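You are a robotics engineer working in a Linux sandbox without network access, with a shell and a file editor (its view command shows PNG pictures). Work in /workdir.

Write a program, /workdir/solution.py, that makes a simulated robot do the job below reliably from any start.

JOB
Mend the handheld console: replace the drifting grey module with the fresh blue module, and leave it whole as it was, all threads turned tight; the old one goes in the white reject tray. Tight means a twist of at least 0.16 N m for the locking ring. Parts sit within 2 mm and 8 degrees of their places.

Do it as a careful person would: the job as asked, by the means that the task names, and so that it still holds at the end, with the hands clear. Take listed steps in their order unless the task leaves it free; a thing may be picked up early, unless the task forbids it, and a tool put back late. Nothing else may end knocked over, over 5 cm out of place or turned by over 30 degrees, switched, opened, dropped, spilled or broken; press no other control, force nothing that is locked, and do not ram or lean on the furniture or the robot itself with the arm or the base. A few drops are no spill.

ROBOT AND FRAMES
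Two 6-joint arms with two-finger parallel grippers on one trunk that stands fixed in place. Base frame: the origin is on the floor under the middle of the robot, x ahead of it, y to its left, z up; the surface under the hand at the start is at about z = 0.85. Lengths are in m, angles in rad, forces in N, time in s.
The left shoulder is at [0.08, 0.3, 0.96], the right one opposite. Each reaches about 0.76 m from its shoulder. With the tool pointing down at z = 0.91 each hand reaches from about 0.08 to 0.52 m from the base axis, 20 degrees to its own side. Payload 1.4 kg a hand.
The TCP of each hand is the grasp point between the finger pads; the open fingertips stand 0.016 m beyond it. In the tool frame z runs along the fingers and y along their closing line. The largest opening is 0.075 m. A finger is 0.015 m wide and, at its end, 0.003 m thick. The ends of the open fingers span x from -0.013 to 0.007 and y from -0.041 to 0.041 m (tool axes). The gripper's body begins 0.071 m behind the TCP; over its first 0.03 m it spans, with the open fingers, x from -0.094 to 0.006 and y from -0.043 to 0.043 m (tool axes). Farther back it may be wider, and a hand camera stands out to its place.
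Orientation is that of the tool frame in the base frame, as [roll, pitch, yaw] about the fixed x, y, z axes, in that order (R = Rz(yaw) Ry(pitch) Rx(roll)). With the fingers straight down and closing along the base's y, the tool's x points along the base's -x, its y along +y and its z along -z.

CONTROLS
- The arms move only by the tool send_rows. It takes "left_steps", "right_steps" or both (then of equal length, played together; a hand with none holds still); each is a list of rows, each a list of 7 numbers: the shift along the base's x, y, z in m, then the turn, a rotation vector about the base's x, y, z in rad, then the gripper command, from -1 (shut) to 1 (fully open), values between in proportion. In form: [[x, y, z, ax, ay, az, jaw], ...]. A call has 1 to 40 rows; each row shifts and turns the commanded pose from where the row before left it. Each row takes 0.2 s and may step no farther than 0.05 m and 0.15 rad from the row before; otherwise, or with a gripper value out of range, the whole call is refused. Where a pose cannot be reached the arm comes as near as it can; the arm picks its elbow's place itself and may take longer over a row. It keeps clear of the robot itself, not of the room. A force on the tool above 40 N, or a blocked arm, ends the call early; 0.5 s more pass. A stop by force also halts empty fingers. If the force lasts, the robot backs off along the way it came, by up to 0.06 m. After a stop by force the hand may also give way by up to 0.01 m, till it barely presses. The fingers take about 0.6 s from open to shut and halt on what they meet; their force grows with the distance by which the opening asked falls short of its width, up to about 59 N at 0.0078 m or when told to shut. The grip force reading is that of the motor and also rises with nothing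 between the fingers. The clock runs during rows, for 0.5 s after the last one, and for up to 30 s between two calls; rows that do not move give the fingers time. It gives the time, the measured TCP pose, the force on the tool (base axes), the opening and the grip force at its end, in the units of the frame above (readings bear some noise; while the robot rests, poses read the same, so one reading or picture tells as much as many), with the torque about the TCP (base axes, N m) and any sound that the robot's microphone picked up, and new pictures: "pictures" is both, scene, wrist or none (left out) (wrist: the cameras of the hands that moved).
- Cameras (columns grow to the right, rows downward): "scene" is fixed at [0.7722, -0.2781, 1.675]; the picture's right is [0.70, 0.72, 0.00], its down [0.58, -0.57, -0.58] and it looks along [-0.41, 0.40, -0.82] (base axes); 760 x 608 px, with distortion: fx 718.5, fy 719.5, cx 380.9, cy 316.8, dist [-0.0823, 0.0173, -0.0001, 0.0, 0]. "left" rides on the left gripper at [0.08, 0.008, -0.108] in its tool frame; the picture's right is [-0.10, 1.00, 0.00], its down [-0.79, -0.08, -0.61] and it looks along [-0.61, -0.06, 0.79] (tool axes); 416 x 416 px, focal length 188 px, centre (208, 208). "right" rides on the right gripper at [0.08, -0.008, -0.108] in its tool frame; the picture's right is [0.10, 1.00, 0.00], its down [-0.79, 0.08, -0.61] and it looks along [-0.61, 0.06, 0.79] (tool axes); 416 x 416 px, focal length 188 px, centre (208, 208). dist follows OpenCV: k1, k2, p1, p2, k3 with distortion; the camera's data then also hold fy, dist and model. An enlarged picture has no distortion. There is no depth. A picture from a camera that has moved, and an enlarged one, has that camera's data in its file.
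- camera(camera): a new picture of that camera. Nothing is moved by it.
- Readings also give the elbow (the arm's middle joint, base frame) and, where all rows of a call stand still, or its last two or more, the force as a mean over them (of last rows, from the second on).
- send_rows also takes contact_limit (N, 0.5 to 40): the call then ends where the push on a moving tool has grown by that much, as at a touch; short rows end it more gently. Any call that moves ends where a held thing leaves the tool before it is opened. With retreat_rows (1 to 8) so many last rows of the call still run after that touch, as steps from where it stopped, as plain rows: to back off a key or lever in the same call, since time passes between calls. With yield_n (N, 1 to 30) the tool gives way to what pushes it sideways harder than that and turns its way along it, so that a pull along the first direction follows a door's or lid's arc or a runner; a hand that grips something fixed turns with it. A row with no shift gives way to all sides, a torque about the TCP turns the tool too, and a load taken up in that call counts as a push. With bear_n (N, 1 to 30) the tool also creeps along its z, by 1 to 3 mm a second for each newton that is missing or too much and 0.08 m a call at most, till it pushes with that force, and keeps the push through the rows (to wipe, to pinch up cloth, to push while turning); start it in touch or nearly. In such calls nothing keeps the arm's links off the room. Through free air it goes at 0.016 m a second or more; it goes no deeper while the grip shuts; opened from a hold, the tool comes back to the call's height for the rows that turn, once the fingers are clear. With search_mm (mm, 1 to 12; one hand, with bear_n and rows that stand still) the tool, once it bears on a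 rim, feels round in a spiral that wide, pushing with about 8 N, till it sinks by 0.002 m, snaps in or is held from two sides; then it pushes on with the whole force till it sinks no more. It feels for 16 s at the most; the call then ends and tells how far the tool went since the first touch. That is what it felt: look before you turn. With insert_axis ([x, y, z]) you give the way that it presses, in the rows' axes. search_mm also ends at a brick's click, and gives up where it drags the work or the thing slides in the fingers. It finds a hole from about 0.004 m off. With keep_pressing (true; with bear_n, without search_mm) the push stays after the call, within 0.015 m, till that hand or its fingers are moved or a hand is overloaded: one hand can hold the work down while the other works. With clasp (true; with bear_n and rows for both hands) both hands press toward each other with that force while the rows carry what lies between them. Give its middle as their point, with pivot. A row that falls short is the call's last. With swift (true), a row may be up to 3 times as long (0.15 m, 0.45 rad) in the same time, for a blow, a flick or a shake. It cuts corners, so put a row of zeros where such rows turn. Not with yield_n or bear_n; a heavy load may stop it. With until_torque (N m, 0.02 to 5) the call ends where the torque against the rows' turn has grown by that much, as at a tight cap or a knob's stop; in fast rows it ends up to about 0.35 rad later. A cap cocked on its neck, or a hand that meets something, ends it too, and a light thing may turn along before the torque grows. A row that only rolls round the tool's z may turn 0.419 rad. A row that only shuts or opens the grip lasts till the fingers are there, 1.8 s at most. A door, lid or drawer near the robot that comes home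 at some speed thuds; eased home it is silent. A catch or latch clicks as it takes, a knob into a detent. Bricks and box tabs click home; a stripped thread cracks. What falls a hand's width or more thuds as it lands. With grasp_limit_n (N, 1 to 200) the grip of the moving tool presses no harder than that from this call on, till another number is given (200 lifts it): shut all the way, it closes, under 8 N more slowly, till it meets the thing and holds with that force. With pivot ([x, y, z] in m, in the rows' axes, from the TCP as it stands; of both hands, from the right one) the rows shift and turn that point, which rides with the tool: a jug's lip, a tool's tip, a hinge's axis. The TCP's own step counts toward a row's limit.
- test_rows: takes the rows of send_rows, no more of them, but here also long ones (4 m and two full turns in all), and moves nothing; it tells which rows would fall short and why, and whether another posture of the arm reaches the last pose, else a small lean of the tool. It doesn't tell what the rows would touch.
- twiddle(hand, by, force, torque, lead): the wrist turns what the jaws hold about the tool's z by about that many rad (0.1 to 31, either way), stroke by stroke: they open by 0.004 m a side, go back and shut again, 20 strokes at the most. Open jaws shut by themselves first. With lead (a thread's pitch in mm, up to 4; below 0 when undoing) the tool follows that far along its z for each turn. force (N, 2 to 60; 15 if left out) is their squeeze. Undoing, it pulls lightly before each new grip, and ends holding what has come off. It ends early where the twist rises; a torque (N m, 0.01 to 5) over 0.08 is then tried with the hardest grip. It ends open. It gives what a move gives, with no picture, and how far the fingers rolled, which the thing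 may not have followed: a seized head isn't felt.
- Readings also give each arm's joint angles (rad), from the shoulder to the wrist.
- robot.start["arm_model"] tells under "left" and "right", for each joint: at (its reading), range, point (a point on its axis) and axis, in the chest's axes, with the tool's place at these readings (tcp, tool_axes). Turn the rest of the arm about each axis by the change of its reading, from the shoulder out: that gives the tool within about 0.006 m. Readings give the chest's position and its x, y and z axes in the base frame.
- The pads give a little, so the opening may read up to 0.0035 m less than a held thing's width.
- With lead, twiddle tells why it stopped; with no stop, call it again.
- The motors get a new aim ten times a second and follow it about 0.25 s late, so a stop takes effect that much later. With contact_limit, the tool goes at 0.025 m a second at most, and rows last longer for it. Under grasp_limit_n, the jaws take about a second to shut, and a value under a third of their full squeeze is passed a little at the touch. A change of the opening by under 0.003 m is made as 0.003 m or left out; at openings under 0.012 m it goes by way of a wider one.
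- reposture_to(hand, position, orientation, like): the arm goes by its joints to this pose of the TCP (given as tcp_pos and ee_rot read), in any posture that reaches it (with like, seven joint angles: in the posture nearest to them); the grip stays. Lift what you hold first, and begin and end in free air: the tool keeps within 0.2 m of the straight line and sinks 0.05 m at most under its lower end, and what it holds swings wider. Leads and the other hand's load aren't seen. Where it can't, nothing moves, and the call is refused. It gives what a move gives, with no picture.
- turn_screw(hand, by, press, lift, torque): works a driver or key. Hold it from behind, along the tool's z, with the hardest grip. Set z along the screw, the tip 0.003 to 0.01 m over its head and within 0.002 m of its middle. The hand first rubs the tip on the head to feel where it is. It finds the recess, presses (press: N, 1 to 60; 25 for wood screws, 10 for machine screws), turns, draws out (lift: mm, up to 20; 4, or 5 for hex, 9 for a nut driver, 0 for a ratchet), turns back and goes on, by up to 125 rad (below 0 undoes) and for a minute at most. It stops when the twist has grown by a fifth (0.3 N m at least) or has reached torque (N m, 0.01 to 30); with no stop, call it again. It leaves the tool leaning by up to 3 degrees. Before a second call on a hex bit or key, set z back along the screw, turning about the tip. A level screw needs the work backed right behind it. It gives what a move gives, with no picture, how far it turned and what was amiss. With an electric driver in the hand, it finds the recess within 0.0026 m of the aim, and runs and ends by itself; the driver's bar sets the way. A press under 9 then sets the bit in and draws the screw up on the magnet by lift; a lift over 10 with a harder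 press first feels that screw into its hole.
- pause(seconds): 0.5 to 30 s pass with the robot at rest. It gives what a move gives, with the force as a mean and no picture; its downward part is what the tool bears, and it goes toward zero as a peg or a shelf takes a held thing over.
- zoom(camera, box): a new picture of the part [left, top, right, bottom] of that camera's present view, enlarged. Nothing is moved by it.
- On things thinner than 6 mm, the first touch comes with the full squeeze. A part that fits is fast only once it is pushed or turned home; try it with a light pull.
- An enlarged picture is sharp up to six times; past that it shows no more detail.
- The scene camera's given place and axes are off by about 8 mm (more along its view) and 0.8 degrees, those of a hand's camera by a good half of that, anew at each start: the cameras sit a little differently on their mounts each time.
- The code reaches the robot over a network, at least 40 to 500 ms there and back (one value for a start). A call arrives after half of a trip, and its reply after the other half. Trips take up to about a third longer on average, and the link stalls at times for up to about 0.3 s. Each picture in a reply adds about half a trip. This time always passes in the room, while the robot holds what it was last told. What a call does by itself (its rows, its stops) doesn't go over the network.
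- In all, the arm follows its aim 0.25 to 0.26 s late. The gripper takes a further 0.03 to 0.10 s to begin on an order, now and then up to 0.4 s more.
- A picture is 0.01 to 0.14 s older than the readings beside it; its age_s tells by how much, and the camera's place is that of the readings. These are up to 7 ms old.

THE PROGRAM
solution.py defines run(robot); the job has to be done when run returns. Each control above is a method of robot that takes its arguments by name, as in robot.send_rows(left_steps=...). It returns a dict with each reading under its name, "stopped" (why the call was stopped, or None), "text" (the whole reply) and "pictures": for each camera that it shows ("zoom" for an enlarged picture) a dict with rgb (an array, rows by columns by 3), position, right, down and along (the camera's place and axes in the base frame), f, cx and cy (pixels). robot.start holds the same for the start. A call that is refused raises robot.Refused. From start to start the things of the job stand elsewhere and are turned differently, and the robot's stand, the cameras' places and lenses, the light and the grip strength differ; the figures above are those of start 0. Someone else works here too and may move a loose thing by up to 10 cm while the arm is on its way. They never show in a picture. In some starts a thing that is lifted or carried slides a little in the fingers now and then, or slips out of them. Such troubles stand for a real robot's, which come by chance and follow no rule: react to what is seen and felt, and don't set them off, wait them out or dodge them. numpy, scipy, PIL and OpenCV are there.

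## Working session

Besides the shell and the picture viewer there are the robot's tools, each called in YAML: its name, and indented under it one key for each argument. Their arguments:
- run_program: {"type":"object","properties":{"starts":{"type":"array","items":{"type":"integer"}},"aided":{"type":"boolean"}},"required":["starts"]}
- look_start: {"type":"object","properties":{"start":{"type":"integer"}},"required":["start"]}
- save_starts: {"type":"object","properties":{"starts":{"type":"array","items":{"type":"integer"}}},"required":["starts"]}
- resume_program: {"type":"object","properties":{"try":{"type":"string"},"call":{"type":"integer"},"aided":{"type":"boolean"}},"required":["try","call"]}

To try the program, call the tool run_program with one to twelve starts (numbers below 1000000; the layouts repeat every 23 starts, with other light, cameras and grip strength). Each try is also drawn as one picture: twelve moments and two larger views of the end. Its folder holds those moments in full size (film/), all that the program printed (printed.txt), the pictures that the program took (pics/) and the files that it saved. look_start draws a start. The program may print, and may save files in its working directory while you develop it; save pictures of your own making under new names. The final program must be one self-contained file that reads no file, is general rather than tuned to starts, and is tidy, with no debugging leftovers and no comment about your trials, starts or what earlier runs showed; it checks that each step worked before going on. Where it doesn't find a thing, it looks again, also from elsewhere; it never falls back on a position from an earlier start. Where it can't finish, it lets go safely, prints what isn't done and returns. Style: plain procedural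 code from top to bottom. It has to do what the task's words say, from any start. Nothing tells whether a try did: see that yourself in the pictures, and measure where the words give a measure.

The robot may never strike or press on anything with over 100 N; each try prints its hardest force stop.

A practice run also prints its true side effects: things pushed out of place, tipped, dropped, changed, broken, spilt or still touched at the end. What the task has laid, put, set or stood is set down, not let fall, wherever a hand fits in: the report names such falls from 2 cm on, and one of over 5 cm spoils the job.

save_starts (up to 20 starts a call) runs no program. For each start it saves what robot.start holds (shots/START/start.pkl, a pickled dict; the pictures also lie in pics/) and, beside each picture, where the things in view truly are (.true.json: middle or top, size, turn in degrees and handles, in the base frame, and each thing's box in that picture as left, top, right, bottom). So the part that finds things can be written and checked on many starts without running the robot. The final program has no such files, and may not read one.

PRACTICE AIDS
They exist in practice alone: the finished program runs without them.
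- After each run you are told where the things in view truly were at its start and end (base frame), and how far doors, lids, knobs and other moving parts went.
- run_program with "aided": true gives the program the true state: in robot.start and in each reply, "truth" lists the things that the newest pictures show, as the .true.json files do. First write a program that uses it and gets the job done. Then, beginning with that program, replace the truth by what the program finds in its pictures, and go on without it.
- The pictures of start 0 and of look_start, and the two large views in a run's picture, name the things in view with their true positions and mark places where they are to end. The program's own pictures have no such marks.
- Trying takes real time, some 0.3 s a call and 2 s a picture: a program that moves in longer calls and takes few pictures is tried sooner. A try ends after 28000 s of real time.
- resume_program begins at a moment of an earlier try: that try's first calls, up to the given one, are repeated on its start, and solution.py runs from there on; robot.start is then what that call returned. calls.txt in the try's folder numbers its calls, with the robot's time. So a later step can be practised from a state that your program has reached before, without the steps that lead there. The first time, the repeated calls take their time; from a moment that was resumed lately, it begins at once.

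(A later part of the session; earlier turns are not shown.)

```bash
cd /workdir; cat dev/src/10_geom.py dev/src/40_arm.py
```

```text
import cv2
import numpy as np
from scipy.ndimage import map_coordinates
from scipy.optimize import least_squares
from scipy.spatial import ConvexHull
from scipy.spatial.transform import Rotation

MM = 0.001
DEG = np.pi / 180
UP = np.array([0.0, 0.0, 1.0])
inv = np.linalg.inv
norm = np.linalg.norm


# ---------------------------------------------------------------- poses (4 x 4 matrices)

def rotmat(vector):
    return cv2.Rodrigues(np.array(vector, float))[0]


def rotvec(matrix):
    return Rotation.from_matrix(matrix[:3, :3]).as_rotvec()


def frame(place=(0, 0, 0), turn=(0, 0, 0)):
    pose = np.eye(4)
    pose[:3, :3] = turn if np.ndim(turn) == 2 else rotmat(turn)
    pose[:3, 3] = place
    return pose


def apply(pose, points):
    return np.asarray(points) @ pose[:3, :3].T + pose[:3, 3]


def nudge(pose, step):
    """The pose shifted by step[:3] and turned about its own origin by step[3:], in outer axes."""
    return frame(pose[:3, 3] + step[:3], rotmat(step[3:]) @ pose[:3, :3])


def gap(pose, goal):
    """The step that nudges pose onto goal."""
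    return np.r_[goal[:3, 3] - pose[:3, 3], rotvec(goal[:3, :3] @ pose[:3, :3].T)]


def shifted(pose, shift):
    return frame(pose[:3, 3] + shift, pose[:3, :3])


def above(pose, height):
    return shifted(pose, UP * height)


def wrap(angle):
    return (angle + np.pi) % (2 * np.pi) - np.pi


def yaw_of(pose):
    return np.arctan2(pose[1, 0] - pose[0, 1], pose[0, 0] + pose[1, 1])


def tilt_of(pose):
    return np.arccos(np.clip(pose[2, 2], -1, 1))


def upright(pose, z=None):
    return frame([pose[0, 3], pose[1, 3], pose[2, 3] if z is None else z], UP * yaw_of(pose))


# ---------------------------------------------------------------- the arms

JOINTS = [0, 1, 3, 4, 5, 6]
STIFFNESS = np.array([80.0, 80.0, 80.0, 10.0, 10.0, 10.0])        # N m per rad
FRICTION = np.array([0.005, 0.016, 0.011, 0.007, 0.008, 0.008])   # rad by which a joint trails its aim
PAD = np.array([-2.0, 0.0, 10.0]) * MM                            # where the fingers hold things, in tool axes
WIDEST = 0.075

arms = {}


class Trouble(Exception):
    """A step did not work."""


def new_arm(robot, name):
    model = robot.start["arm_model"][name]
    axes = np.array(model["axis"])[JOINTS]
    arm = {"robot": robot, "name": name, "axes": axes / norm(axes, axis=1, keepdims=True),
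           "points": np.array(model["point"])[JOINTS], "at": np.array(model["at"])[JOINTS],
           "range": np.array(model["range"])[JOINTS].T, "tool": frame(model["tcp"], squared(model["tool_axes"])),
           "chest": frame(robot.start["chest position"], squared(robot.start["chest axes"])),
           "offsets": np.zeros(6), "shift": np.eye(4), "side": 1 if name == "left" else -1,
           "opening": WIDEST, "holds": None, "presses": False}
    take_reading(arm, robot.start)
    camera = robot.start["pictures"][name]
    arm["aim"] = arm["joints"]
    arm["lens"] = {"f": camera["f"], "centre": np.array([camera["cx"], camera["cy"]]), "size": camera["rgb"].shape[0]}
    arm["mount"] = arm["rated mount"] = inv(tool(arm)) @ camera_pose(camera)
    return arm


def squared(axes):
    """The rotation nearest to these three axes."""
    left, _, right = np.linalg.svd(np.transpose(axes))
    return left @ right


def camera_pose(camera):
    return frame(camera["position"], squared([camera["right"], camera["down"], camera["along"]]))


def forward(arm, joints):
    """The tool's pose as it reads at these joint angles, and its Jacobian."""
    pose, axes, points = arm["chest"], [], []
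    for axis, point, angle in zip(arm["axes"], arm["points"], joints - arm["at"]):
        axes.append(pose[:3, :3] @ axis)
        points.append(apply(pose, point))
        turn = rotmat(axis * angle)
        pose = pose @ frame(point - turn @ point, turn)
    pose = pose @ arm["tool"]
    return pose, np.vstack([np.cross(axes, pose[:3, 3] - points).T, np.transpose(axes)])


def backward(arm, goal, joints):
    """The joint angles near these at which the tool's pose reads as goal, or None."""
    for _ in range(30):
        pose, jacobian = forward(arm, joints)
        miss = gap(pose, goal)
        if np.abs(miss).max() < 1e-5:
            return joints
        step = np.linalg.solve(jacobian.T @ jacobian + 1e-6 * np.eye(6), jacobian.T @ miss)
        joints = joints + step / max(1, np.abs(step).max() / 0.4)
    return None


def tool(arm, joints=None):
    """The tool's true pose, as far as the calibration knows it."""
    return arm["shift"] @ forward(arm, (arm["joints"] if joints is None else joints) + arm["offsets"])[0]


def joints_for(arm, pose, margin=0.05, bend=0.55):
    """The joint readings at which the tool truly has this pose, or None where that takes a joint too near its end
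    or the elbow too straight."""
    out = pose[:3, 3] - apply(arm["chest"], arm["points"][0])
    bearing, sign = np.arctan2(out[1], out[0]), arm["axes"][0, 2]
    seed = np.array([sign * bearing, 0.7, 1.0, 1.3, np.pi / 2, sign * wrap(bearing - heading(pose))])
    joints = backward(arm, inv(arm["shift"]) @ pose, seed)
    if joints is None:
        return None
    joints = joints - arm["offsets"]
    room = np.minimum(joints - arm["range"][0], arm["range"][1] - joints)
    return joints if room.min() > margin and joints[2] > bend else None


def hand_turn(yaw, lean, toward=None):
    """Fingers down, closing across the way yaw, and tipped by lean toward that way or another."""
    toward = yaw if toward is None else toward
    return rotmat(lean * np.array([np.sin(toward), -np.cos(toward), 0])) @ rotmat(UP * yaw) @ np.diag([-1, 1, -1])


def heading(pose):
    return np.arctan2(-pose[0, 1], pose[1, 1])


def hand_at(point, turn):
    """The tool's pose with the finger pads at this point."""
    return frame(point - turn @ PAD, turn)


def pads(arm):
    return apply(tool(arm), PAD)


def carried(arm):
    """The pose of the part in the fingers."""
    return tool(arm) @ arm["load"]


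def take_reading(arm, reply):
    side = arm["name"]
    pose = frame(reply[side + "_tcp_pos"], Rotation.from_euler("xyz", reply[side + "_ee_rot"]).as_matrix())
    arm["joints"] = backward(arm, pose, np.array(reply[side + "_joint angles"])[JOINTS])
    arm["width"] = reply[side + "_gripper_width"]
    arm["twist"] = reply[side + "_ft_torque"][2]
    arm["push"] = reply[side + "_ft_force"][2]


def play(arm, path, opening=None, **options):
    """Lead the arm's aim through a list of joint angles, one row each. A stop slackens both arms."""
    arm["opening"] = arm["opening"] if opening is None else min(opening, WIDEST)
    jaw = 2 * arm["opening"] / WIDEST - 1
    poses = [forward(arm, joints)[0] for joints in [arm["aim"], *path]]
    rows = []
    for step in map(gap, poses, poses[1:]):
        count = int(max(norm(step[:3]) / 0.045, norm(step[3:]) / 0.14)) + 1
        rows += [[*map(float, step / count), float(jaw)]] * count
    arm["news"] = ""
    for start in range(0, len(rows), 40):
        reply = arm["robot"].send_rows(**{arm["name"] + "_steps": rows[start:start + 40]}, **options)
        for other in arms.values():
            if other["presses"] and reply[other["name"] + "_ft_force"][2] < 8:
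                other["presses"], other["aim"] = False, other["joints"]
        take_reading(arm, reply)
        arm["news"] += reply["text"]
        if reply["stopped"] or "out of reach" in reply["text"]:
            arm["aim"] = arm["joints"]
            raise Trouble(reply["stopped"] or f"a pose was out of the {arm['name']} hand's reach")
    arm["aim"] = path[-1]


def line(arm, first, last, pace):
    """Joint angles from first to last, with the wrist turning evenly and the tool going straight."""
    start = forward(arm, first)[0]
    step = gap(start, forward(arm, last)[0])
    turn = max(norm(step[3:]), 1.4 * np.abs(last - first)[:4].max())
    count = int(max(norm(step[:3]) / pace, turn / min(8 * pace, 0.13))) + 1
    steps = np.r_[np.ones(count - 1), (0.6, 0.3, 0.1) if pace > 0.01 else 1]
    path = []
    for share in np.cumsum(steps) / count:
        joints = first + share * (last - first)
        for _ in range(3):
            pose, jacobian = forward(arm, joints)
            joints[:3] += np.linalg.solve(jacobian[:3, :3], start[:3, 3] + share * step[:3] - pose[:3, 3])
        path.append(joints)
    return path


def reach(arm, pose):
    joints = joints_for(arm, pose, margin=0.03, bend=0.3)
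    if joints is None:
        raise Trouble(f"the {arm['name']} hand cannot reach {np.round(pose[:3, 3], 3)}")
    return joints


def within_range(arm, joints):
    return np.clip(joints, arm["range"][0] + 0.03, arm["range"][1] - 0.03)


def raised(arm, joints, height):
    """The joint angles with the tool that much higher; at the wrist's limit the hand tips instead."""
    for _ in range(8):
        joints = within_range(arm, joints + np.linalg.solve(forward(arm, joints)[1], np.r_[UP * height / 8, 0, 0, 0]))
    return joints


def steer(arm, goals, pace, opening=None):
    """Lead the aim straight from one set of joint angles to the next, each joint ahead by as much as it trails."""
    path, last = [], arm["aim"]
    for goal in goals:
        for joints in line(arm, last, goal, pace):
            path.append(within_range(arm, joints + FRICTION * np.tanh((joints - last) / min(0.1 * pace, 0.001))))
            last = joints
    play(arm, path + [last], opening)


def lead(arm, *poses, pace=0.004, opening=None):
    """Lead the aim through poses at which the hand may be touching something."""
    steer(arm, [reach(arm, pose) for pose in poses], pace, opening)


def settle(arm):
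    """What the arm ends off its aim in free air is partly drift of the aim, and is allowed for."""
    arm["aim"] = arm["aim"] + 0.4 * (arm["joints"] - arm["aim"])


def move(arm, *poses, pace=0.025, opening=None):
    lead(arm, *poses, pace=pace, opening=opening)
    settle(arm)


def loaded(arm, joints, force):
    """The aim at which the finger pads, staying at these joint angles, press with this force."""
    pose, jacobian = forward(arm, joints)
    return within_range(arm, joints + jacobian.T @ np.r_[force, np.cross(pose[:3, :3] @ PAD, force)] / STIFFNESS)


def ramp(first, last, count):
    return list(np.linspace(first, last, count + 1)[1:])


def work(arm, stages):
    """Take the hand through stages of (pose, force, rows), so that at each pose it pushes with that force."""
    path, last, load = [], arm["joints"], arm["aim"] - arm["joints"]
    for pose, force, count in stages:
        joints = reach(arm, pose)
        aim = loaded(arm, joints, np.array(force, float))
        trail = FRICTION * np.tanh((joints - last) / 0.003)
        path += [within_range(arm, step + trail) for step in ramp(last + load, aim, count)]
        last, load = joints, aim - joints
    play(arm, path + [last + load])


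def set_fingers(arm, opening, **options):
    play(arm, [arm["aim"]] * 2, opening, **options)
```

```bash
cd /workdir; cat dev/src/50_look.py
```

```text
# ---------------------------------------------------------------- looking

TABLE = 0.85
BOARD = TABLE + 0.014
CLEAR = TABLE + 0.08
GRIP_TOP = frame([-12 * MM, 0, 20 * MM])
LOOKOUTS = [(0.40, 0.08), (0.42, 0.30), (0.52, 0.12), (0.40, -0.12), (0.52, -0.10), (0.52, 0.36), (0.40, -0.32),
            (0.32, 0.16), (0.32, -0.05)]
CALIBRATION_VIEWS = [(0, 20, 0), (-50, 28, -50), (0, 38, 0), (45, 30, 45), (0, 28, -50), (0, 28, 50),
                     (-25, 42, -40), (-30, 34, 40), (25, 42, 40), (60, 40, 45)]

places = {}     # the pose at which each thing was last seen; the console's is that of its socket
spots = {}      # where each part is to be laid aside
seated = set()  # the parts that are on the console
lost = set()    # the parts that have to be searched for


def as_picture(shot, pose):
    rgb, centre = shot["rgb"], np.array([shot["cx"], shot["cy"]])
    if "dist" in shot:
        lens = [np.array([[shot["f"], 0, shot["cx"]], [0, fy, shot["cy"]], [0, 0, 1]])
                for fy in (shot["fy"], shot["f"])]
        rgb = cv2.undistort(rgb, lens[0], np.array(shot["dist"], float), None, lens[1])
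    smooth = cv2.GaussianBlur(rgb.astype(np.float32), (0, 0), 0.7)
    return {"smooth": smooth, "pose": pose, "f": shot["f"], "centre": centre}


def overview():
    shot = arms["left"]["robot"].camera(camera="scene")["pictures"]["scene"]
    return as_picture(shot, camera_pose(shot))


def wide_view(arm):
    return as_picture(arm["robot"].camera(camera=arm["name"])["pictures"][arm["name"]], tool(arm) @ arm["mount"])


def close_up(arm, point, size):
    """An enlarged picture from the hand's camera that spans size about this point."""
    view = dict(arm["lens"], pose=tool(arm) @ arm["mount"])
    depth = max(apply(inv(view["pose"]), point)[2], 0.05)
    half = int(np.clip(size * view["f"] / depth / 2, view["size"] / 12 + 1, view["size"] / 2))
    x, y = map(int, np.clip(project(view, point), half, view["size"] - half))
    reply = arm["robot"].zoom(camera=arm["name"], box=[x - half, y - half, x + half, y + half])
    return as_picture(reply["pictures"]["zoom"], view["pose"])


def fingers(arm):
    """The solids with which the hand hides things from its camera."""
    one = placed(frame([0, arm["width"] / 2, 0]), FINGER)
    return placed(tool(arm), one + placed(np.diag([1.0, -1, 1, 1]), one))


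def patches(picture, mask, z):
    """The middle, the two sides and the outline in the picture of each patch of a mask, taken to lie at height z."""
    mask = cv2.morphologyEx(mask.astype(np.uint8), cv2.MORPH_CLOSE, np.ones((3, 3)))
    found = []
    for contour in cv2.findContours(mask, cv2.RETR_EXTERNAL, cv2.CHAIN_APPROX_SIMPLE)[0]:
        pixels = cv2.convexHull(contour)[:, 0]
        if len(pixels) > 2 and rays(picture, pixels)[:, 2].max() < -0.1:
            outline = np.float32([on_level(picture, pixel + 0.5, z)[:2] / MM for pixel in pixels])
            middle, sides, _ = cv2.minAreaRect(outline)
            found.append((np.r_[np.array(middle) * MM, z], np.sort(sides) * MM, pixels))
    return found


def travel(arm, goal, height=CLEAR, **options):
    """Go up to a height, over to the goal and down to it."""
    goals = [raised(arm, joints, height - tool(arm, joints)[2, 3]) for joints in (arm["joints"], reach(arm, goal))
             if tool(arm, joints)[2, 3] < height - 0.003]
    steer(arm, goals + [reach(arm, goal)], 0.025, **options)
    settle(arm)


def other(arm):
    return arms["right" if arm["name"] == "left" else "left"]


def rest(arm):
    """Take the hand out of the way, to its own side."""
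    if arm["presses"]:
        arm["presses"] = False
        play(arm, ramp(arm["aim"], arm["touch"], 8))
        move(arm, above(tool(arm), 0.02), pace=0.005)
    pose = hand_at(np.array([0.36, 0.32 * arm["side"], 0.96]), hand_turn(0, 20 * DEG))
    if norm(gap(tool(arm), pose)[:3]) > 0.02:
        travel(arm, pose)


def make_room(arm, point):
    """Send the other hand away if it is near this point."""
    if arm["side"] * (point[1] - pads(other(arm))[1]) < (0.16 if other(arm)["presses"] else 0.25):
        rest(other(arm))


def survey(arm, point):
    """A wide picture of the table about this point."""
    point = np.array(point[:2])
    make_room(arm, point)
    out = point - [0.08, 0.3 * arm["side"]]
    for back, lean in ((0.03, 22), (0.05, 26), (0.08, 30), (0.12, 34), (0.2, 40)):
        turn = hand_turn(np.arctan2(out[1], out[0]) / 2, lean * DEG)
        pose = hand_at(np.r_[point - back * out / norm(out), 0.985], turn)
        if joints_for(arm, pose, bend=0.9) is not None:
            travel(arm, pose, opening=WIDEST)
            break
    return wide_view(arm)


def surveys(first=()):
    """Wide pictures of one part of the table after another, each with the arm that took it."""
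    for point in [*first, *LOOKOUTS]:
        arm = arms["left" if point[1] > 0 else "right"]
        yield arm, survey(arm, point)


# ---------------------------------------------------------------- finding the console and calibrating on it

def grips_in(picture):
    """The console's pose from its two orange grips, or None."""
    grips = [middle for middle, sides, _ in patches(picture, colour_map(picture, "orange") > 0.5, BOARD + 0.015)
             if 0.035 < sides[0] < 0.1 and 0.08 < sides[1] < 0.14]
    pairs = [(abs(norm(a - b) - 0.182), a, b) for a in grips for b in grips if a[1] > b[1]]
    if not pairs or min(pairs, key=lambda pair: pair[0])[0] > 0.03:
        return None
    _, left, right = min(pairs, key=lambda pair: pair[0])
    turn = UP * np.arctan2(right[0] - left[0], left[1] - right[1])
    return frame([*(left + right)[:2] / 2, BOARD], turn) @ frame([0.012, 0.091, 0])


def solve_calibration(arm, mount, views, guess):
    """Find the joints' offsets, the camera's mount and the grip's pose that explain the views best. Gives that
    pose and by how far the worst view misses it."""
    doubt = np.r_[0.003, 0.015, 0.015, 0.05, 0.04, 0.06, [0.004] * 3, [0.006] * 3, 0.1, 0.1, 0.5]
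    noise = np.array([0.0005, 0.0005, 0.0005, 0.005, 0.005, 0.003])

    def grip(unknowns):
        return nudge(guess, np.r_[unknowns[12:14], 0, 0, 0, unknowns[14]])

    def misses(unknowns):
        seen = [forward(arm, joints + unknowns[:6])[0] @ nudge(mount, unknowns[6:12]) @ pose for joints, pose in views]
        return np.array([gap(grip(unknowns) @ GRIP_TOP, pose @ GRIP_TOP) for pose in seen])

    best = least_squares(lambda x: np.r_[(misses(x) / noise).ravel(), x / doubt], np.zeros(15), x_scale=doubt).x
    arm["offsets"], arm["mount"] = best[:6], nudge(mount, best[6:12])
    return grip(best), norm(misses(best)[:, :3], axis=1).max()


def rough_poses(arm, picture, grip):
    """The poses that a grip may have, going by its orange patch, for each amount by which the wrist may sag."""
    poses = [grip]
    for sag in (0, -0.035, 0.035, -0.07, 0.07, -0.105, 0.105):
        error = tool(arm, arm["joints"] + [0, 0, 0, sag, 0, 0]) @ inv(tool(arm))
        view = dict(picture, pose=error @ picture["pose"])
        found = [spot for spot, sides, _ in patches(view, colour_map(picture, "orange") > 0.5, BOARD + 0.013)
                 if sides[0] > 0.03 and sides[1] < 0.16]
        spot = min(found, key=lambda spot: norm(spot - grip[:3, 3]), default=(grip @ GRIP_TOP)[:3, 3])
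        poses += [inv(error) @ frame([*spot[:2], BOARD], UP * (yaw_of(grip) + turn * DEG)) @ frame([0.012, 0, 0])
                  for turn in range(-9, 10, 3)]
    return poses


def calibrate(arm, shape, grip):
    """Look at one grip of the console from several sides. Gives its pose as this arm then has it."""
    views, miss = [], 0
    for yaw, lean, toward in np.array(CALIBRATION_VIEWS) * DEG:
        spot = (grip @ GRIP_TOP)[:3, 3]
        pose = hand_at(spot + UP * 0.06, hand_turn(yaw, lean, toward))
        if len(views) == 6 or joints_for(arm, pose, bend=0.95) is None:
            continue
        move(arm, pose, opening=WIDEST)
        picture = close_up(arm, spot, 0.15 if views else 0.23)
        seen, quality = recognise(picture, shape, rough_poses(arm, picture, grip), [0.01] * 3 + [0.05] * 3, fingers(arm))
        if quality > 0.7:
            views.append((arm["joints"], inv(picture["pose"]) @ seen))
            grip, miss = solve_calibration(arm, arm["rated mount"], views, grip)
    if len(views) < 3 or miss > 0.003:
        raise Trouble("the console was not seen well enough")
    return grip


def find_console():
    left, right = arms["left"], arms["right"]
    for arm in (left, right):
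        arm.update(offsets=np.zeros(6), shift=np.eye(4), mount=arm["rated mount"])
        rest(arm)
    hint = grips_in(overview())
    sightings = (grips_in(picture) for _, picture in surveys([] if hint is None else [hint[:3, 3] - [0, 0.07, 0]]))
    console = next((pose for pose in sightings if pose is not None), hint)
    if console is None:
        raise Trouble("the console was not found")
    rest(right)
    console = calibrate(left, LEFT_GRIP, console)
    rest(left)
    right["shift"] = console @ RIGHT_STICK @ inv(calibrate(right, RIGHT_GRIP, console @ RIGHT_STICK))
    if norm(apply(right["shift"], pads(right)) - pads(right)) > 0.02:
        raise Trouble("the two hands do not agree on where the console is")
    places["console"] = console


def console_shape():
    if COVER in seated:
        return LEFT_GRIP if CAP in seated else SCREEN + SHAPES[COVER]
    return SOCKET + next((SHAPES[name] for name in (RING, OLD, NEW) if name in seated), [])


def look_at_console(arm):
    """See where the console is now, by the grip on this arm's side."""
    shape, end = (console_shape(), np.eye(4)) if arm["name"] == "left" else (RIGHT_GRIP, RIGHT_STICK)
    guess = places["console"] @ end
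    hidden = fingers(arm) + (placed(carried(arm), SHAPES[arm["holds"]], "mask") if arm["holds"] else [])
    picture = close_up(arm, (guess @ GRIP_TOP)[:3, 3] - UP * 0.01, 0.14)
    spread = [0.003, 0.003, 0.001, 0.01, 0.01, 0.02]
    pose, quality, _ = fit([picture], shape, guess, spread, hidden, reach=3 * MM)
    if quality < 0.75:
        turned = [nudge(guess, np.r_[0, 0, 0, UP * turn * DEG]) for turn in range(-8, 9, 2)]
        pose, quality = recognise(picture, shape, turned, spread, hidden, 0.02)
    if quality < 0.65 and arm["name"] == "right":
        turned = [nudge(guess, np.r_[0, 0, 0, UP * turn * DEG]) for turn in range(-40, 41, 4)]
        pose, quality = recognise(wide_view(arm), shape, turned, spread, hidden, 0.12)
    if quality < 0.65:
        rest(arms["right"])
        raise Trouble("the console was not where it had been")
    if arm["name"] == "left":
        places["console"] = upright(pose)
    elif norm(gap(guess, pose)[:2]) > 0.006 or abs(gap(guess, pose)[5]) > 2 * DEG:
        places["console"] = upright(pose, BOARD) @ inv(end)


def hold_console():
    """Press the console onto the table with the right hand's shut fingers on its screen."""
    right = arms["right"]
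    if right["presses"]:
        return
    turns = [hand_turn(-10 * DEG, lean * DEG, 65 * DEG) for lean in (25, 29, 33, 37, 41)]
    spot = np.array([-7, -116, 9]) * MM
    hover = apply(places["console"], spot) + UP * 0.05
    turn = next((turn for turn in turns if joints_for(right, hand_at(hover, turn), bend=1.1) is not None), turns[-1])
    travel(right, hand_at(hover, turn), opening=0)
    look_at_console(right)
    pose = hand_at(apply(places["console"], spot), turn)
    move(right, above(pose, 0.02))
    lead(right, above(pose, -0.002))
    right["touch"] = right["aim"]
    play(right, ramp(right["aim"], loaded(right, right["aim"], -23 * UP), 8))
    right["presses"] = True
    if right["push"] < 12:
        raise Trouble("the console could not be held down")
```

```bash
cd /workdir; cat dev/src/60_handle.py
```

```text
# ---------------------------------------------------------------- finding loose things

LIKENESS = {CAP: (None, 0.05), COVER: ("orange", 0.14), RING: ("gold", 0.08), OLD: (None, 0.05), NEW: ("blue", 0.05)}
ROUND = (CAP, RING)
GRID = 0.002
CONSOLE_MIDDLE = frame([-0.012, -0.091, 0])
BEFORE, BESIDE = (-0.09, 0), (0.03, 0.28)   # where parts are best laid, from the console's middle
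ROOM = {CAP: (0.06, 0.08), COVER: (0.13, 0.11), RING: (0.07, 0.1), OLD: (0.06, 0.08), NEW: (0.06, 0.08)}


def middle(name, pose):
    return apply(pose, np.array(GRIPS[name][0]) * MM * [1, 1, 0.7])


def locate(arm, name, guesses, span=0.015):
    """Look closely for a part at these rough poses. Tells whether it is there."""
    picture = close_up(arm, middle(name, guesses[0]), LIKENESS[name][1] + span)
    pose, quality = recognise(picture, SHAPES[name], guesses, [0.005, 0.005, 0.002, 0.02, 0.02, 0.1], fingers(arm), span)
    if quality > 0.6:
        places[name] = upright(pose)
    return quality > 0.6


def table_map(arm, picture):
    """A grid of points on the table beside the console, and which of them are seen to be bare."""
    xs, ys = np.meshgrid(np.arange(-0.13, 0.13, GRID), np.arange(-0.25, 0.45, GRID), indexing="ij")
    points = apply(upright(places["console"] @ CONSOLE_MIDDLE, TABLE), np.stack([xs, ys, 0 * xs], -1))
    pixels = project(picture, points).astype(np.float32) - 0.5
    seen = ((pixels > 2) & (pixels < [picture["smooth"].shape[1] - 2, project(picture, pads(arm))[1] - 8])).all(2)
    seen &= (np.abs(xs) > 0.052) | (np.abs(ys) > 0.12)
    for name in set(places) & set(SHAPES) - seated - lost:
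        seen &= norm(points - places[name][:3, 3], axis=2) > min(LIKENESS[name][1] / 3, 0.025)
    if not seen.any():
        raise Trouble("no bare table was seen")
    top = np.log(cv2.GaussianBlur(cv2.remap(picture["smooth"], pixels, None, cv2.INTER_LINEAR), (0, 0), 1) + 20)
    change = top - np.median(top[seen], axis=0)
    light = change.mean(2)
    return points, seen & (np.abs(light) < 0.55) & (norm(change - light[..., None], axis=2) < 0.15)


def bare_spots(arm, name, wish):
    """Poses on the table with room for a part and the fingers, those nearest to wish (console axes) first."""
    wish = apply(places["console"] @ CONSOLE_MIDDLE, [*wish, 0])
    points, bare = table_map(arm, survey(arm, wish))
    size = tuple(int(side / GRID) | 1 for side in ROOM[name][::-1])
    free = cv2.boxFilter(np.float32(bare), -1, size, normalize=False, borderType=cv2.BORDER_CONSTANT)
    cost = (norm(points[..., :2] - wish[:2], axis=2) - 0.003 * free)[::4, ::4]
    return [frame(points[::4, ::4].reshape(-1, 3)[index], places["console"][:3, :3])
            for index in np.argsort(cost, None)[:100]]


def hints(picture, name):
    """Spots where the picture shows something of a part's colour and size."""
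    colour, size = LIKENESS[name]
    spots = [spot for spot, sides, _ in patches(picture, colour_map(picture, colour) > 0.35, TABLE + 0.006)
             if size / 7 < sides[1] < size]
    return [spot for spot in spots if 0.2 < spot[0] < 0.62 and abs(spot[1]) < 0.55]


def search(name):
    """Look for a loose part, first where it was last seen and then all over the table."""
    last = places.pop(name, places["console"])[:3, 3]
    first = sorted(hints(overview(), name), key=lambda spot: norm(spot - last))[:2]
    for arm, picture in surveys(first):
        for spot in sorted(hints(picture, name), key=lambda spot: norm(spot - last))[:4]:
            turns = [0] if name in ROUND else range(0, 360, 12)
            if locate(arm, name, [frame([*spot[:2], TABLE], UP * turn * DEG) for turn in turns], 0.025):
                return
    raise Trouble(f"the {name} was not found")


def tray_in(picture):
    """The middle of the white tray with the red lettering, or None."""
    red, green, blue = np.moveaxis(picture["smooth"], 2, 0)
    trays = []
    for spot, sides, outline in patches(picture, colour_map(picture, "white") > 0.75, TABLE + 0.005):
        inside = cv2.erode(cv2.fillConvexPoly(np.zeros(red.shape, np.uint8), outline, 1), np.ones((5, 5))) > 0
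        if 0.075 < sides[0] and sides[1] < 0.125 and inside.sum() > 1000:
            redness = red[inside] / (green[inside] + 1)
            if np.percentile(redness, 99.5) > np.median(redness) + 0.05:
                trays.append((np.median(blue[inside] / (red[inside] + 1)), spot))
    return max(trays, key=lambda tray: tray[0])[1] if trays else None


def find_tray():
    right = arms["right"]
    first = places.get("tray", places["console"] @ frame([0, -0.29, 0]))[:3, 3]
    for point in [first, first - [0.06, 0, 0], first + [0.06, 0, 0], *(p for p in LOOKOUTS if p[1] < 0.1)]:
        spot = tray_in(survey(right, point))
        if spot is not None:
            places["tray"] = frame([*spot[:2], TABLE + 0.004])
            return
    raise Trouble("the reject tray was not found")


# ---------------------------------------------------------------- picking up and setting down

HOVER = 0.04
CARRY = TABLE + 0.044
GRIPS = {   # where the pads go on each part (mm), the least and the most that it reads across (mm), the squeeze (N)
    CAP: ((0, 0, 15.5), 6, 21, 20),
    COVER: ((-12, 0, 14), 50, 56, 200),
    RING: ((0, 0, 13.5), 41, 47, 200),
    OLD: ((0, 0, 15), 12, 22, 200),
    NEW: ((0, 0, 15), 12, 22, 200),
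}


def seat(name):
    return places["console"] @ SEATS[name]


def holds(name, yaws=(0,)):
    """The tool's poses in a part's axes at which it can be held, the most upright first."""
    return [hand_at(np.array(GRIPS[name][0]) * MM, hand_turn(yaw * DEG, lean * DEG))
            for lean in (14, 20, 26) for yaw in yaws]


def can_hold(arm, hold, poses):
    return all(joints_for(arm, above(pose @ hold, rise), 0.045) is not None for pose in poses for rise in (0, HOVER))


def choose(options, what):
    for option in options:
        return option
    raise Trouble(f"no way was found to {what}")


def clearance(name):
    return GRIPS[name][2] * MM + 0.018


def gripping(arm, name):
    return GRIPS[name][1] * MM < arm["width"] < GRIPS[name][2] * MM


def see_in_hand(arm):
    """Measure how the part lies between the fingers."""
    name, guess = arm["holds"], carried(arm)
    if not gripping(arm, name):
        raise Trouble(f"the {name} is not in the fingers")
    shape = SHAPES[name]
    if name == CAP:   # rubber, so the grip squashes it
        shape = [hull("dark", piece["points"] / MM * [1, min(1, arm["width"] / 0.018), 1]) for piece in shape]
    picture = close_up(arm, middle(name, guess), LIKENESS[name][1])
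    spread = [0.002] * 3 + [0.05] * 3
    pose, quality, _ = fit([picture], shape, guess, spread, fingers(arm), reach=3 * MM)
    if quality < 0.65:
        across, centre = tool(arm)[:3, 1], middle(name, guess)
        guesses = [frame(centre + UP * z, across * tip * DEG) @ shifted(guess, -centre)
                   for z in (0, -0.005) for tip in range(-24, 25, 8)]
        pose, quality = max((pose, quality), recognise(picture, shape, guesses, spread, fingers(arm), 0.008),
                            key=lambda result: result[1])
    if quality > 0.5:
        arm["load"] = inv(tool(arm)) @ pose
    return quality > 0.5


def take_hold(arm, name, hold):
    """Lower the open fingers round a part and shut them."""
    move(arm, places[name] @ hold, pace=0.008, opening=clearance(name))
    set_fingers(arm, 0, grasp_limit_n=GRIPS[name][3])
    if not gripping(arm, name):
        raise Trouble(f"the fingers did not shut on the {name}")
    arm["load"] = inv(hold)


def let_go(arm, opening=WIDEST):
    """Open the fingers where they are and take them up."""
    arm["holds"] = None
    set_fingers(arm, opening)
    if pads(arm)[2] < CLEAR - 0.02:
        steer(arm, [raised(arm, arm["joints"], 0.03)], 0.008)
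        settle(arm)


def pick_up(arm, name, hold):
    make_room(arm, places[name][:3, 3])
    travel(arm, above(places[name] @ hold, HOVER), opening=clearance(name))
    if not locate(arm, name, [places[name]]):
        lost.add(name)
        raise Trouble(f"the {name} was not where it had been")
    take_hold(arm, name, hold)
    arm["holds"] = name
    move(arm, above(tool(arm), 0.015), pace=0.008)
    see_in_hand(arm)


def carry(arm, pose):
    """Take the held part to a pose, low above whatever stands on the table."""
    if norm(pose[:2, 3] - places["console"][:2, 3]) > 0.02:
        make_room(arm, pose[:3, 3])
    start, goal = tool(arm), pose @ inv(arm["load"])
    stops = [above(start, CARRY - carried(arm)[2, 3]), above(goal, CARRY - pose[2, 3])]
    move(arm, *(stops if norm(gap(start, goal)[:2]) > 0.01 else []), goal)


def set_down(arm, pose):
    name = arm["holds"]
    carry(arm, above(pose, 0.012))
    see_in_hand(arm)
    lead(arm, above(pose, 0.006) @ inv(arm["load"]), above(pose, -0.004) @ inv(arm["load"]))
    if carried(arm)[2, 3] > pose[2, 3] + 0.007:
        raise Trouble(f"something was in the way of the {name}")
    places[name] = upright(carried(arm), max(carried(arm)[2, 3], pose[2, 3]))
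    let_go(arm, clearance(name))
    if not locate(arm, name, [places[name]]):
        lost.add(name)


def hold_for(arm, name, poses):
    """The hold in which this hand can have the part at all of these poses, or None."""
    return next((hold for hold in holds(name) if can_hold(arm, hold, poses)), None)


def ways_to_turn(name, taker, goal, spots):
    """The hand, hold and new pose by which a part can be laid so that the taker can bring it to the goal."""
    for spot in spots:
        for turn in (0, -30, 30, -60, 60, -85, 85):
            pose = frame(spot[:3, 3], UP * (yaw_of(goal) + turn * DEG))
            if hold_for(taker, name, [pose, goal]) is not None:
                yield from ((arm, hold, pose) for arm in (taker, other(taker))
                            for hold in holds(name, (0, 180) if name == COVER else (0, 180, 90, -90))
                            if can_hold(arm, hold, [places[name], pose]))


def move_over(name, taker, goal):
    """Turn a part where it lies, or else lay it before the console, where both hands reach."""
    way = next(ways_to_turn(name, taker, goal, [places[name]]), None)
    arm, hold, pose = way or choose(ways_to_turn(name, taker, goal, bare_spots(taker, name, BEFORE)[::5]),
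                                    f"move the {name}")
    pick_up(arm, name, hold)
    set_down(arm, pose)


def fetch(arm, name, goal):
    """Get a loose part into this hand, in a hold in which it can be brought to the goal."""
    for _ in range(4):
        if name in lost:
            search(name)
            lost.discard(name)
        if name in ROUND:
            places[name] = frame(places[name][:3, 3], goal[:3, :3])
        hold = hold_for(arm, name, [places[name], goal])
        if hold is not None:
            return pick_up(arm, name, hold)
        move_over(name, arm, goal)
    raise Trouble(f"the {name} could not be taken")
```

```bash
cd /workdir; cat dev/src/70_parts.py dev/src/80_run.py
```

```text
# ---------------------------------------------------------------- taking the console apart

STROKE = (-55 * DEG, 35 * DEG)


def reach_for(arm, name):
    """Hold the console, and shut the fingers on a part that sits on it."""
    hold = choose((hold for hold in holds(name) if can_hold(arm, hold, [seat(name)])), f"reach the {name}")
    hold_console()
    travel(arm, above(seat(name) @ hold, HOVER), opening=WIDEST)
    look_at_console(arm)
    places[name] = seat(name)
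    take_hold(arm, name, hold)


def pull(arm, name, lifts):
    """Pull upward, harder each time. Tells whether the part has come away."""
    start, height = arm["aim"], tool(arm)[2, 3]
    for lift in lifts:
        play(arm, line(arm, arm["aim"], raised(arm, start, lift), 0.004))
        if tool(arm)[2, 3] - height > 0.45 * lift:
            seated.discard(name)
            arm["holds"] = name
            return True
    play(arm, ramp(arm["aim"], start, 4))
    return False


def about_socket(arm, angle):
    return places["console"] @ frame(turn=UP * angle) @ inv(arm["load"])


def swing(arm, first, last, pace, rise=0.0):
    """Turn the hand about the socket's axis, from one angle to another."""
    angles = np.linspace(first, last, int(abs(last - first) / pace) + 2)
    path = [reach(arm, above(about_socket(arm, angle), rise)) for angle in angles]
    play(arm, [within_range(arm, b + FRICTION * np.tanh((b - a) / (0.02 * pace))) for a, b in zip(path, path[1:])])


def new_grip(arm, first, last):
    """Let go of the ring, turn back above the console's edges and take hold again."""
    set_fingers(arm, clearance(RING))
    lead(arm, above(about_socket(arm, first), 0.01))
    swing(arm, first, last, 0.12, 0.01)
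    lead(arm, about_socket(arm, last))
    set_fingers(arm, 0)
    if not gripping(arm, RING):
        raise Trouble("the fingers did not shut on the locking ring")


def unscrew(arm):
    for stroke in range(12):
        new_grip(arm, STROKE[1] if stroke else 0, STROKE[0])
        swing(arm, *STROKE, 0.12 if stroke else 0.06)
        if stroke > 2 and pull(arm, RING, [0.018]):
            return True
    return False


def take_off(name):
    """Take a part off the console and lay it on the table."""
    left = arms["left"]
    if name not in spots and not left["holds"]:
        wanted = bare_spots(left, name, BEFORE if name == OLD else BESIDE)
        spots[name] = choose((spot for spot in wanted if can_hold(left, holds(name)[0], [spot])), f"lay the {name} aside")
    if name in seated:
        reach_for(left, name)
        if not (unscrew(left) if name == RING else pull(left, name, (0.03, 0.042, 0.054, 0.066, 0.08))):
            raise Trouble(f"the {name} did not come off")
    if not left["holds"]:
        fetch(left, name, spots[name])
    set_down(left, spots[name])


def reject_old_module():
    right = arms["right"]
    if not right["holds"]:
        find_tray()
        fetch(right, OLD, places["tray"])
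    set_down(right, places["tray"])
    find_tray()
    if not locate(right, OLD, [places[OLD]]) or norm(places[OLD][:2, 3] - places["tray"][:2, 3]) > 0.03:
        lost.add(OLD)
        raise Trouble("the grey module is not in the reject tray")


# ---------------------------------------------------------------- putting it together

ENTRIES = {   # the edge that leads (mm), the tilt about x and y (degrees), and how far off it is first set down (mm)
    NEW: ((-10.5, 11), (-5.5, -5.5), (3, -3)),
    RING: ((-19.5, 0), (0, -5), (-1.5, 0)),
    COVER: ((-62, 27), (-3, -2), (-2, 2)),
}
ENTERED = {NEW: 3.8 * MM, RING: 3.4 * MM, COVER: 1.8 * MM, CAP: 4.7 * MM}   # no higher than this above the seat
PUSHES = {NEW: (25, 30, 34), COVER: (25, 30, 34), CAP: (13, 18, 23)}


def over_seat(arm, offset):
    """The tool's pose with the held part so far from its seat."""
    return seat(arm["holds"]) @ frame(np.array(offset) * MM) @ inv(arm["load"])


def height_over_seat(arm):
    return (inv(seat(arm["holds"])) @ carried(arm))[2, 3]


def slide_in(arm):
    """Set the part down tilted and a little off, slide its low edge against its stop, and lay it flat."""
    toe, tilt, start = (np.r_[values, 0] for values in ENTRIES[arm["holds"]])
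    way = apply(places["console"], -start / norm(start)) - places["console"][:3, 3]

    def pose(offset, share):
        return (places["console"] @ frame((toe + offset) * MM, tilt * share * DEG) @ frame(-toe * MM)
                @ inv(arm["load"]))

    move(arm, pose(start + 10 * UP, 1), pace=0.008)
    work(arm, [(pose(start + 2.5 * UP, 1), 0 * UP, 6), (pose(start + 2.5 * UP, 1), -3.5 * UP, 3),
               (pose(2.5 * UP, 1), 3.6 * way - 3.5 * UP, 8), (pose(1.5 * UP, 0), 2.2 * way - 4.5 * UP, 7),
               (pose(1.5 * UP, 0), -2 * UP, 3)])


def feel_for_stick(arm):
    """Lower the cap onto the stick, and circle lightly on its tip until it drops."""
    move(arm, over_seat(arm, [0, 0, 11]), pace=0.008)
    work(arm, [(over_seat(arm, [0, 0, 3.5]), 0 * UP, 7), (over_seat(arm, [0, 0, 3.5]), -UP, 2)])
    for radius in (1.5, 3, 4.5):
        if height_over_seat(arm) > ENTERED[CAP]:
            work(arm, [(over_seat(arm, [x, y, 3.5]), -UP, 1) for x, y in [*circle(radius, count=12), (0, 0)]])
    work(arm, [(over_seat(arm, [0, 0, 2]), -2 * UP, 3)])


def push_home(arm):
    """Push straight down, harder each time. Tells whether the part snapped in."""
    for force in PUSHES[arm["holds"]]:
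        work(arm, [(over_seat(arm, [0, 0, 0]), -force * UP, 8)])
        snapped = "snap" in arm["news"]
        if snapped or arm["push"] > 31:
            break
    work(arm, [(over_seat(arm, [0, 0, 0]), 0 * UP, 10)])
    return snapped


def tighten():
    """Turn the ring down in short steps until the twist has grown well beyond the wrist's friction."""
    left, twists = arms["left"], []
    reach_for(left, RING)
    angles = np.linspace(STROKE[1], STROKE[0], 12)
    for stroke in range(11):
        new_grip(left, STROKE[0] if stroke else 0, STROKE[1])
        for first, last in zip(angles, angles[1:]):
            swing(left, first, last, 0.05)
            twists.append(left["twist"])
            if len(twists) > 1 and np.mean(twists[-2:]) - min(np.median(twists), 0.14) > 0.22:
                return let_go(left, clearance(RING))
    raise Trouble("the locking ring did not get tight")


def put_on(name):
    """Fetch a part and fix it in its place on the console."""
    left = arms["left"]
    if not left["holds"]:
        fetch(left, name, seat(name))
    for attempt in range(8):
        carry(left, above(seat(name), 0.016 if name == CAP else 0.03))
        hold_console()
        see_in_hand(left)
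        look_at_console(left)
        if name == CAP:
            feel_for_stick(left)
        else:
            slide_in(left)
        if height_over_seat(left) < ENTERED[name] + 0.25 * MM * attempt and (name == RING or push_home(left)):
            break
    else:
        raise Trouble(f"the {name} did not go into its place")
    places[name], left["holds"] = seat(name), None
    seated.add(name)
    let_go(left, clearance(name))


# ---------------------------------------------------------------- the job

def recover(arm):
    """After a step has gone wrong: keep a part that is still in the fingers, else open them and lift the hand."""
    name = arm["holds"]
    if name:
        set_fingers(arm, 0)
        if gripping(arm, name):
            return
        places[name] = upright(carried(arm), TABLE)
        lost.add(name)
    if not arm["presses"]:
        let_go(arm, max(arm["opening"], arm["width"] + 0.015))


def persist(step, *arguments):
    """Do a step, trying again where it goes wrong."""
    for tries_left in range(5, -1, -1):
        try:
            return step(*arguments)
        except Trouble:
            if not tries_left:
                raise
        for arm in arms.values():
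            recover(arm)


STEPS = [("find the console", find_console),
         *((f"take off the {name}", take_off, name) for name in (CAP, COVER, RING, OLD)),
         ("put the grey module in the reject tray", reject_old_module),
         *((f"put on the {name}", put_on, name) for name in (NEW, RING)),
         ("tighten the locking ring", tighten),
         *((f"put on the {name}", put_on, name) for name in (COVER, CAP))]


def run(robot):
    arms.update(left=new_arm(robot, "left"), right=new_arm(robot, "right"))
    seated.update((CAP, COVER, RING, OLD))
    lost.add(NEW)
    for number, (_, *step) in enumerate(STEPS):
        try:
            persist(*step)
        except Trouble as trouble:
            print(f"Stopped because {trouble}. Not done:", "; ".join(words for words, *_ in STEPS[number:]))
            break
    for arm in arms.values():
        rest(arm)
```

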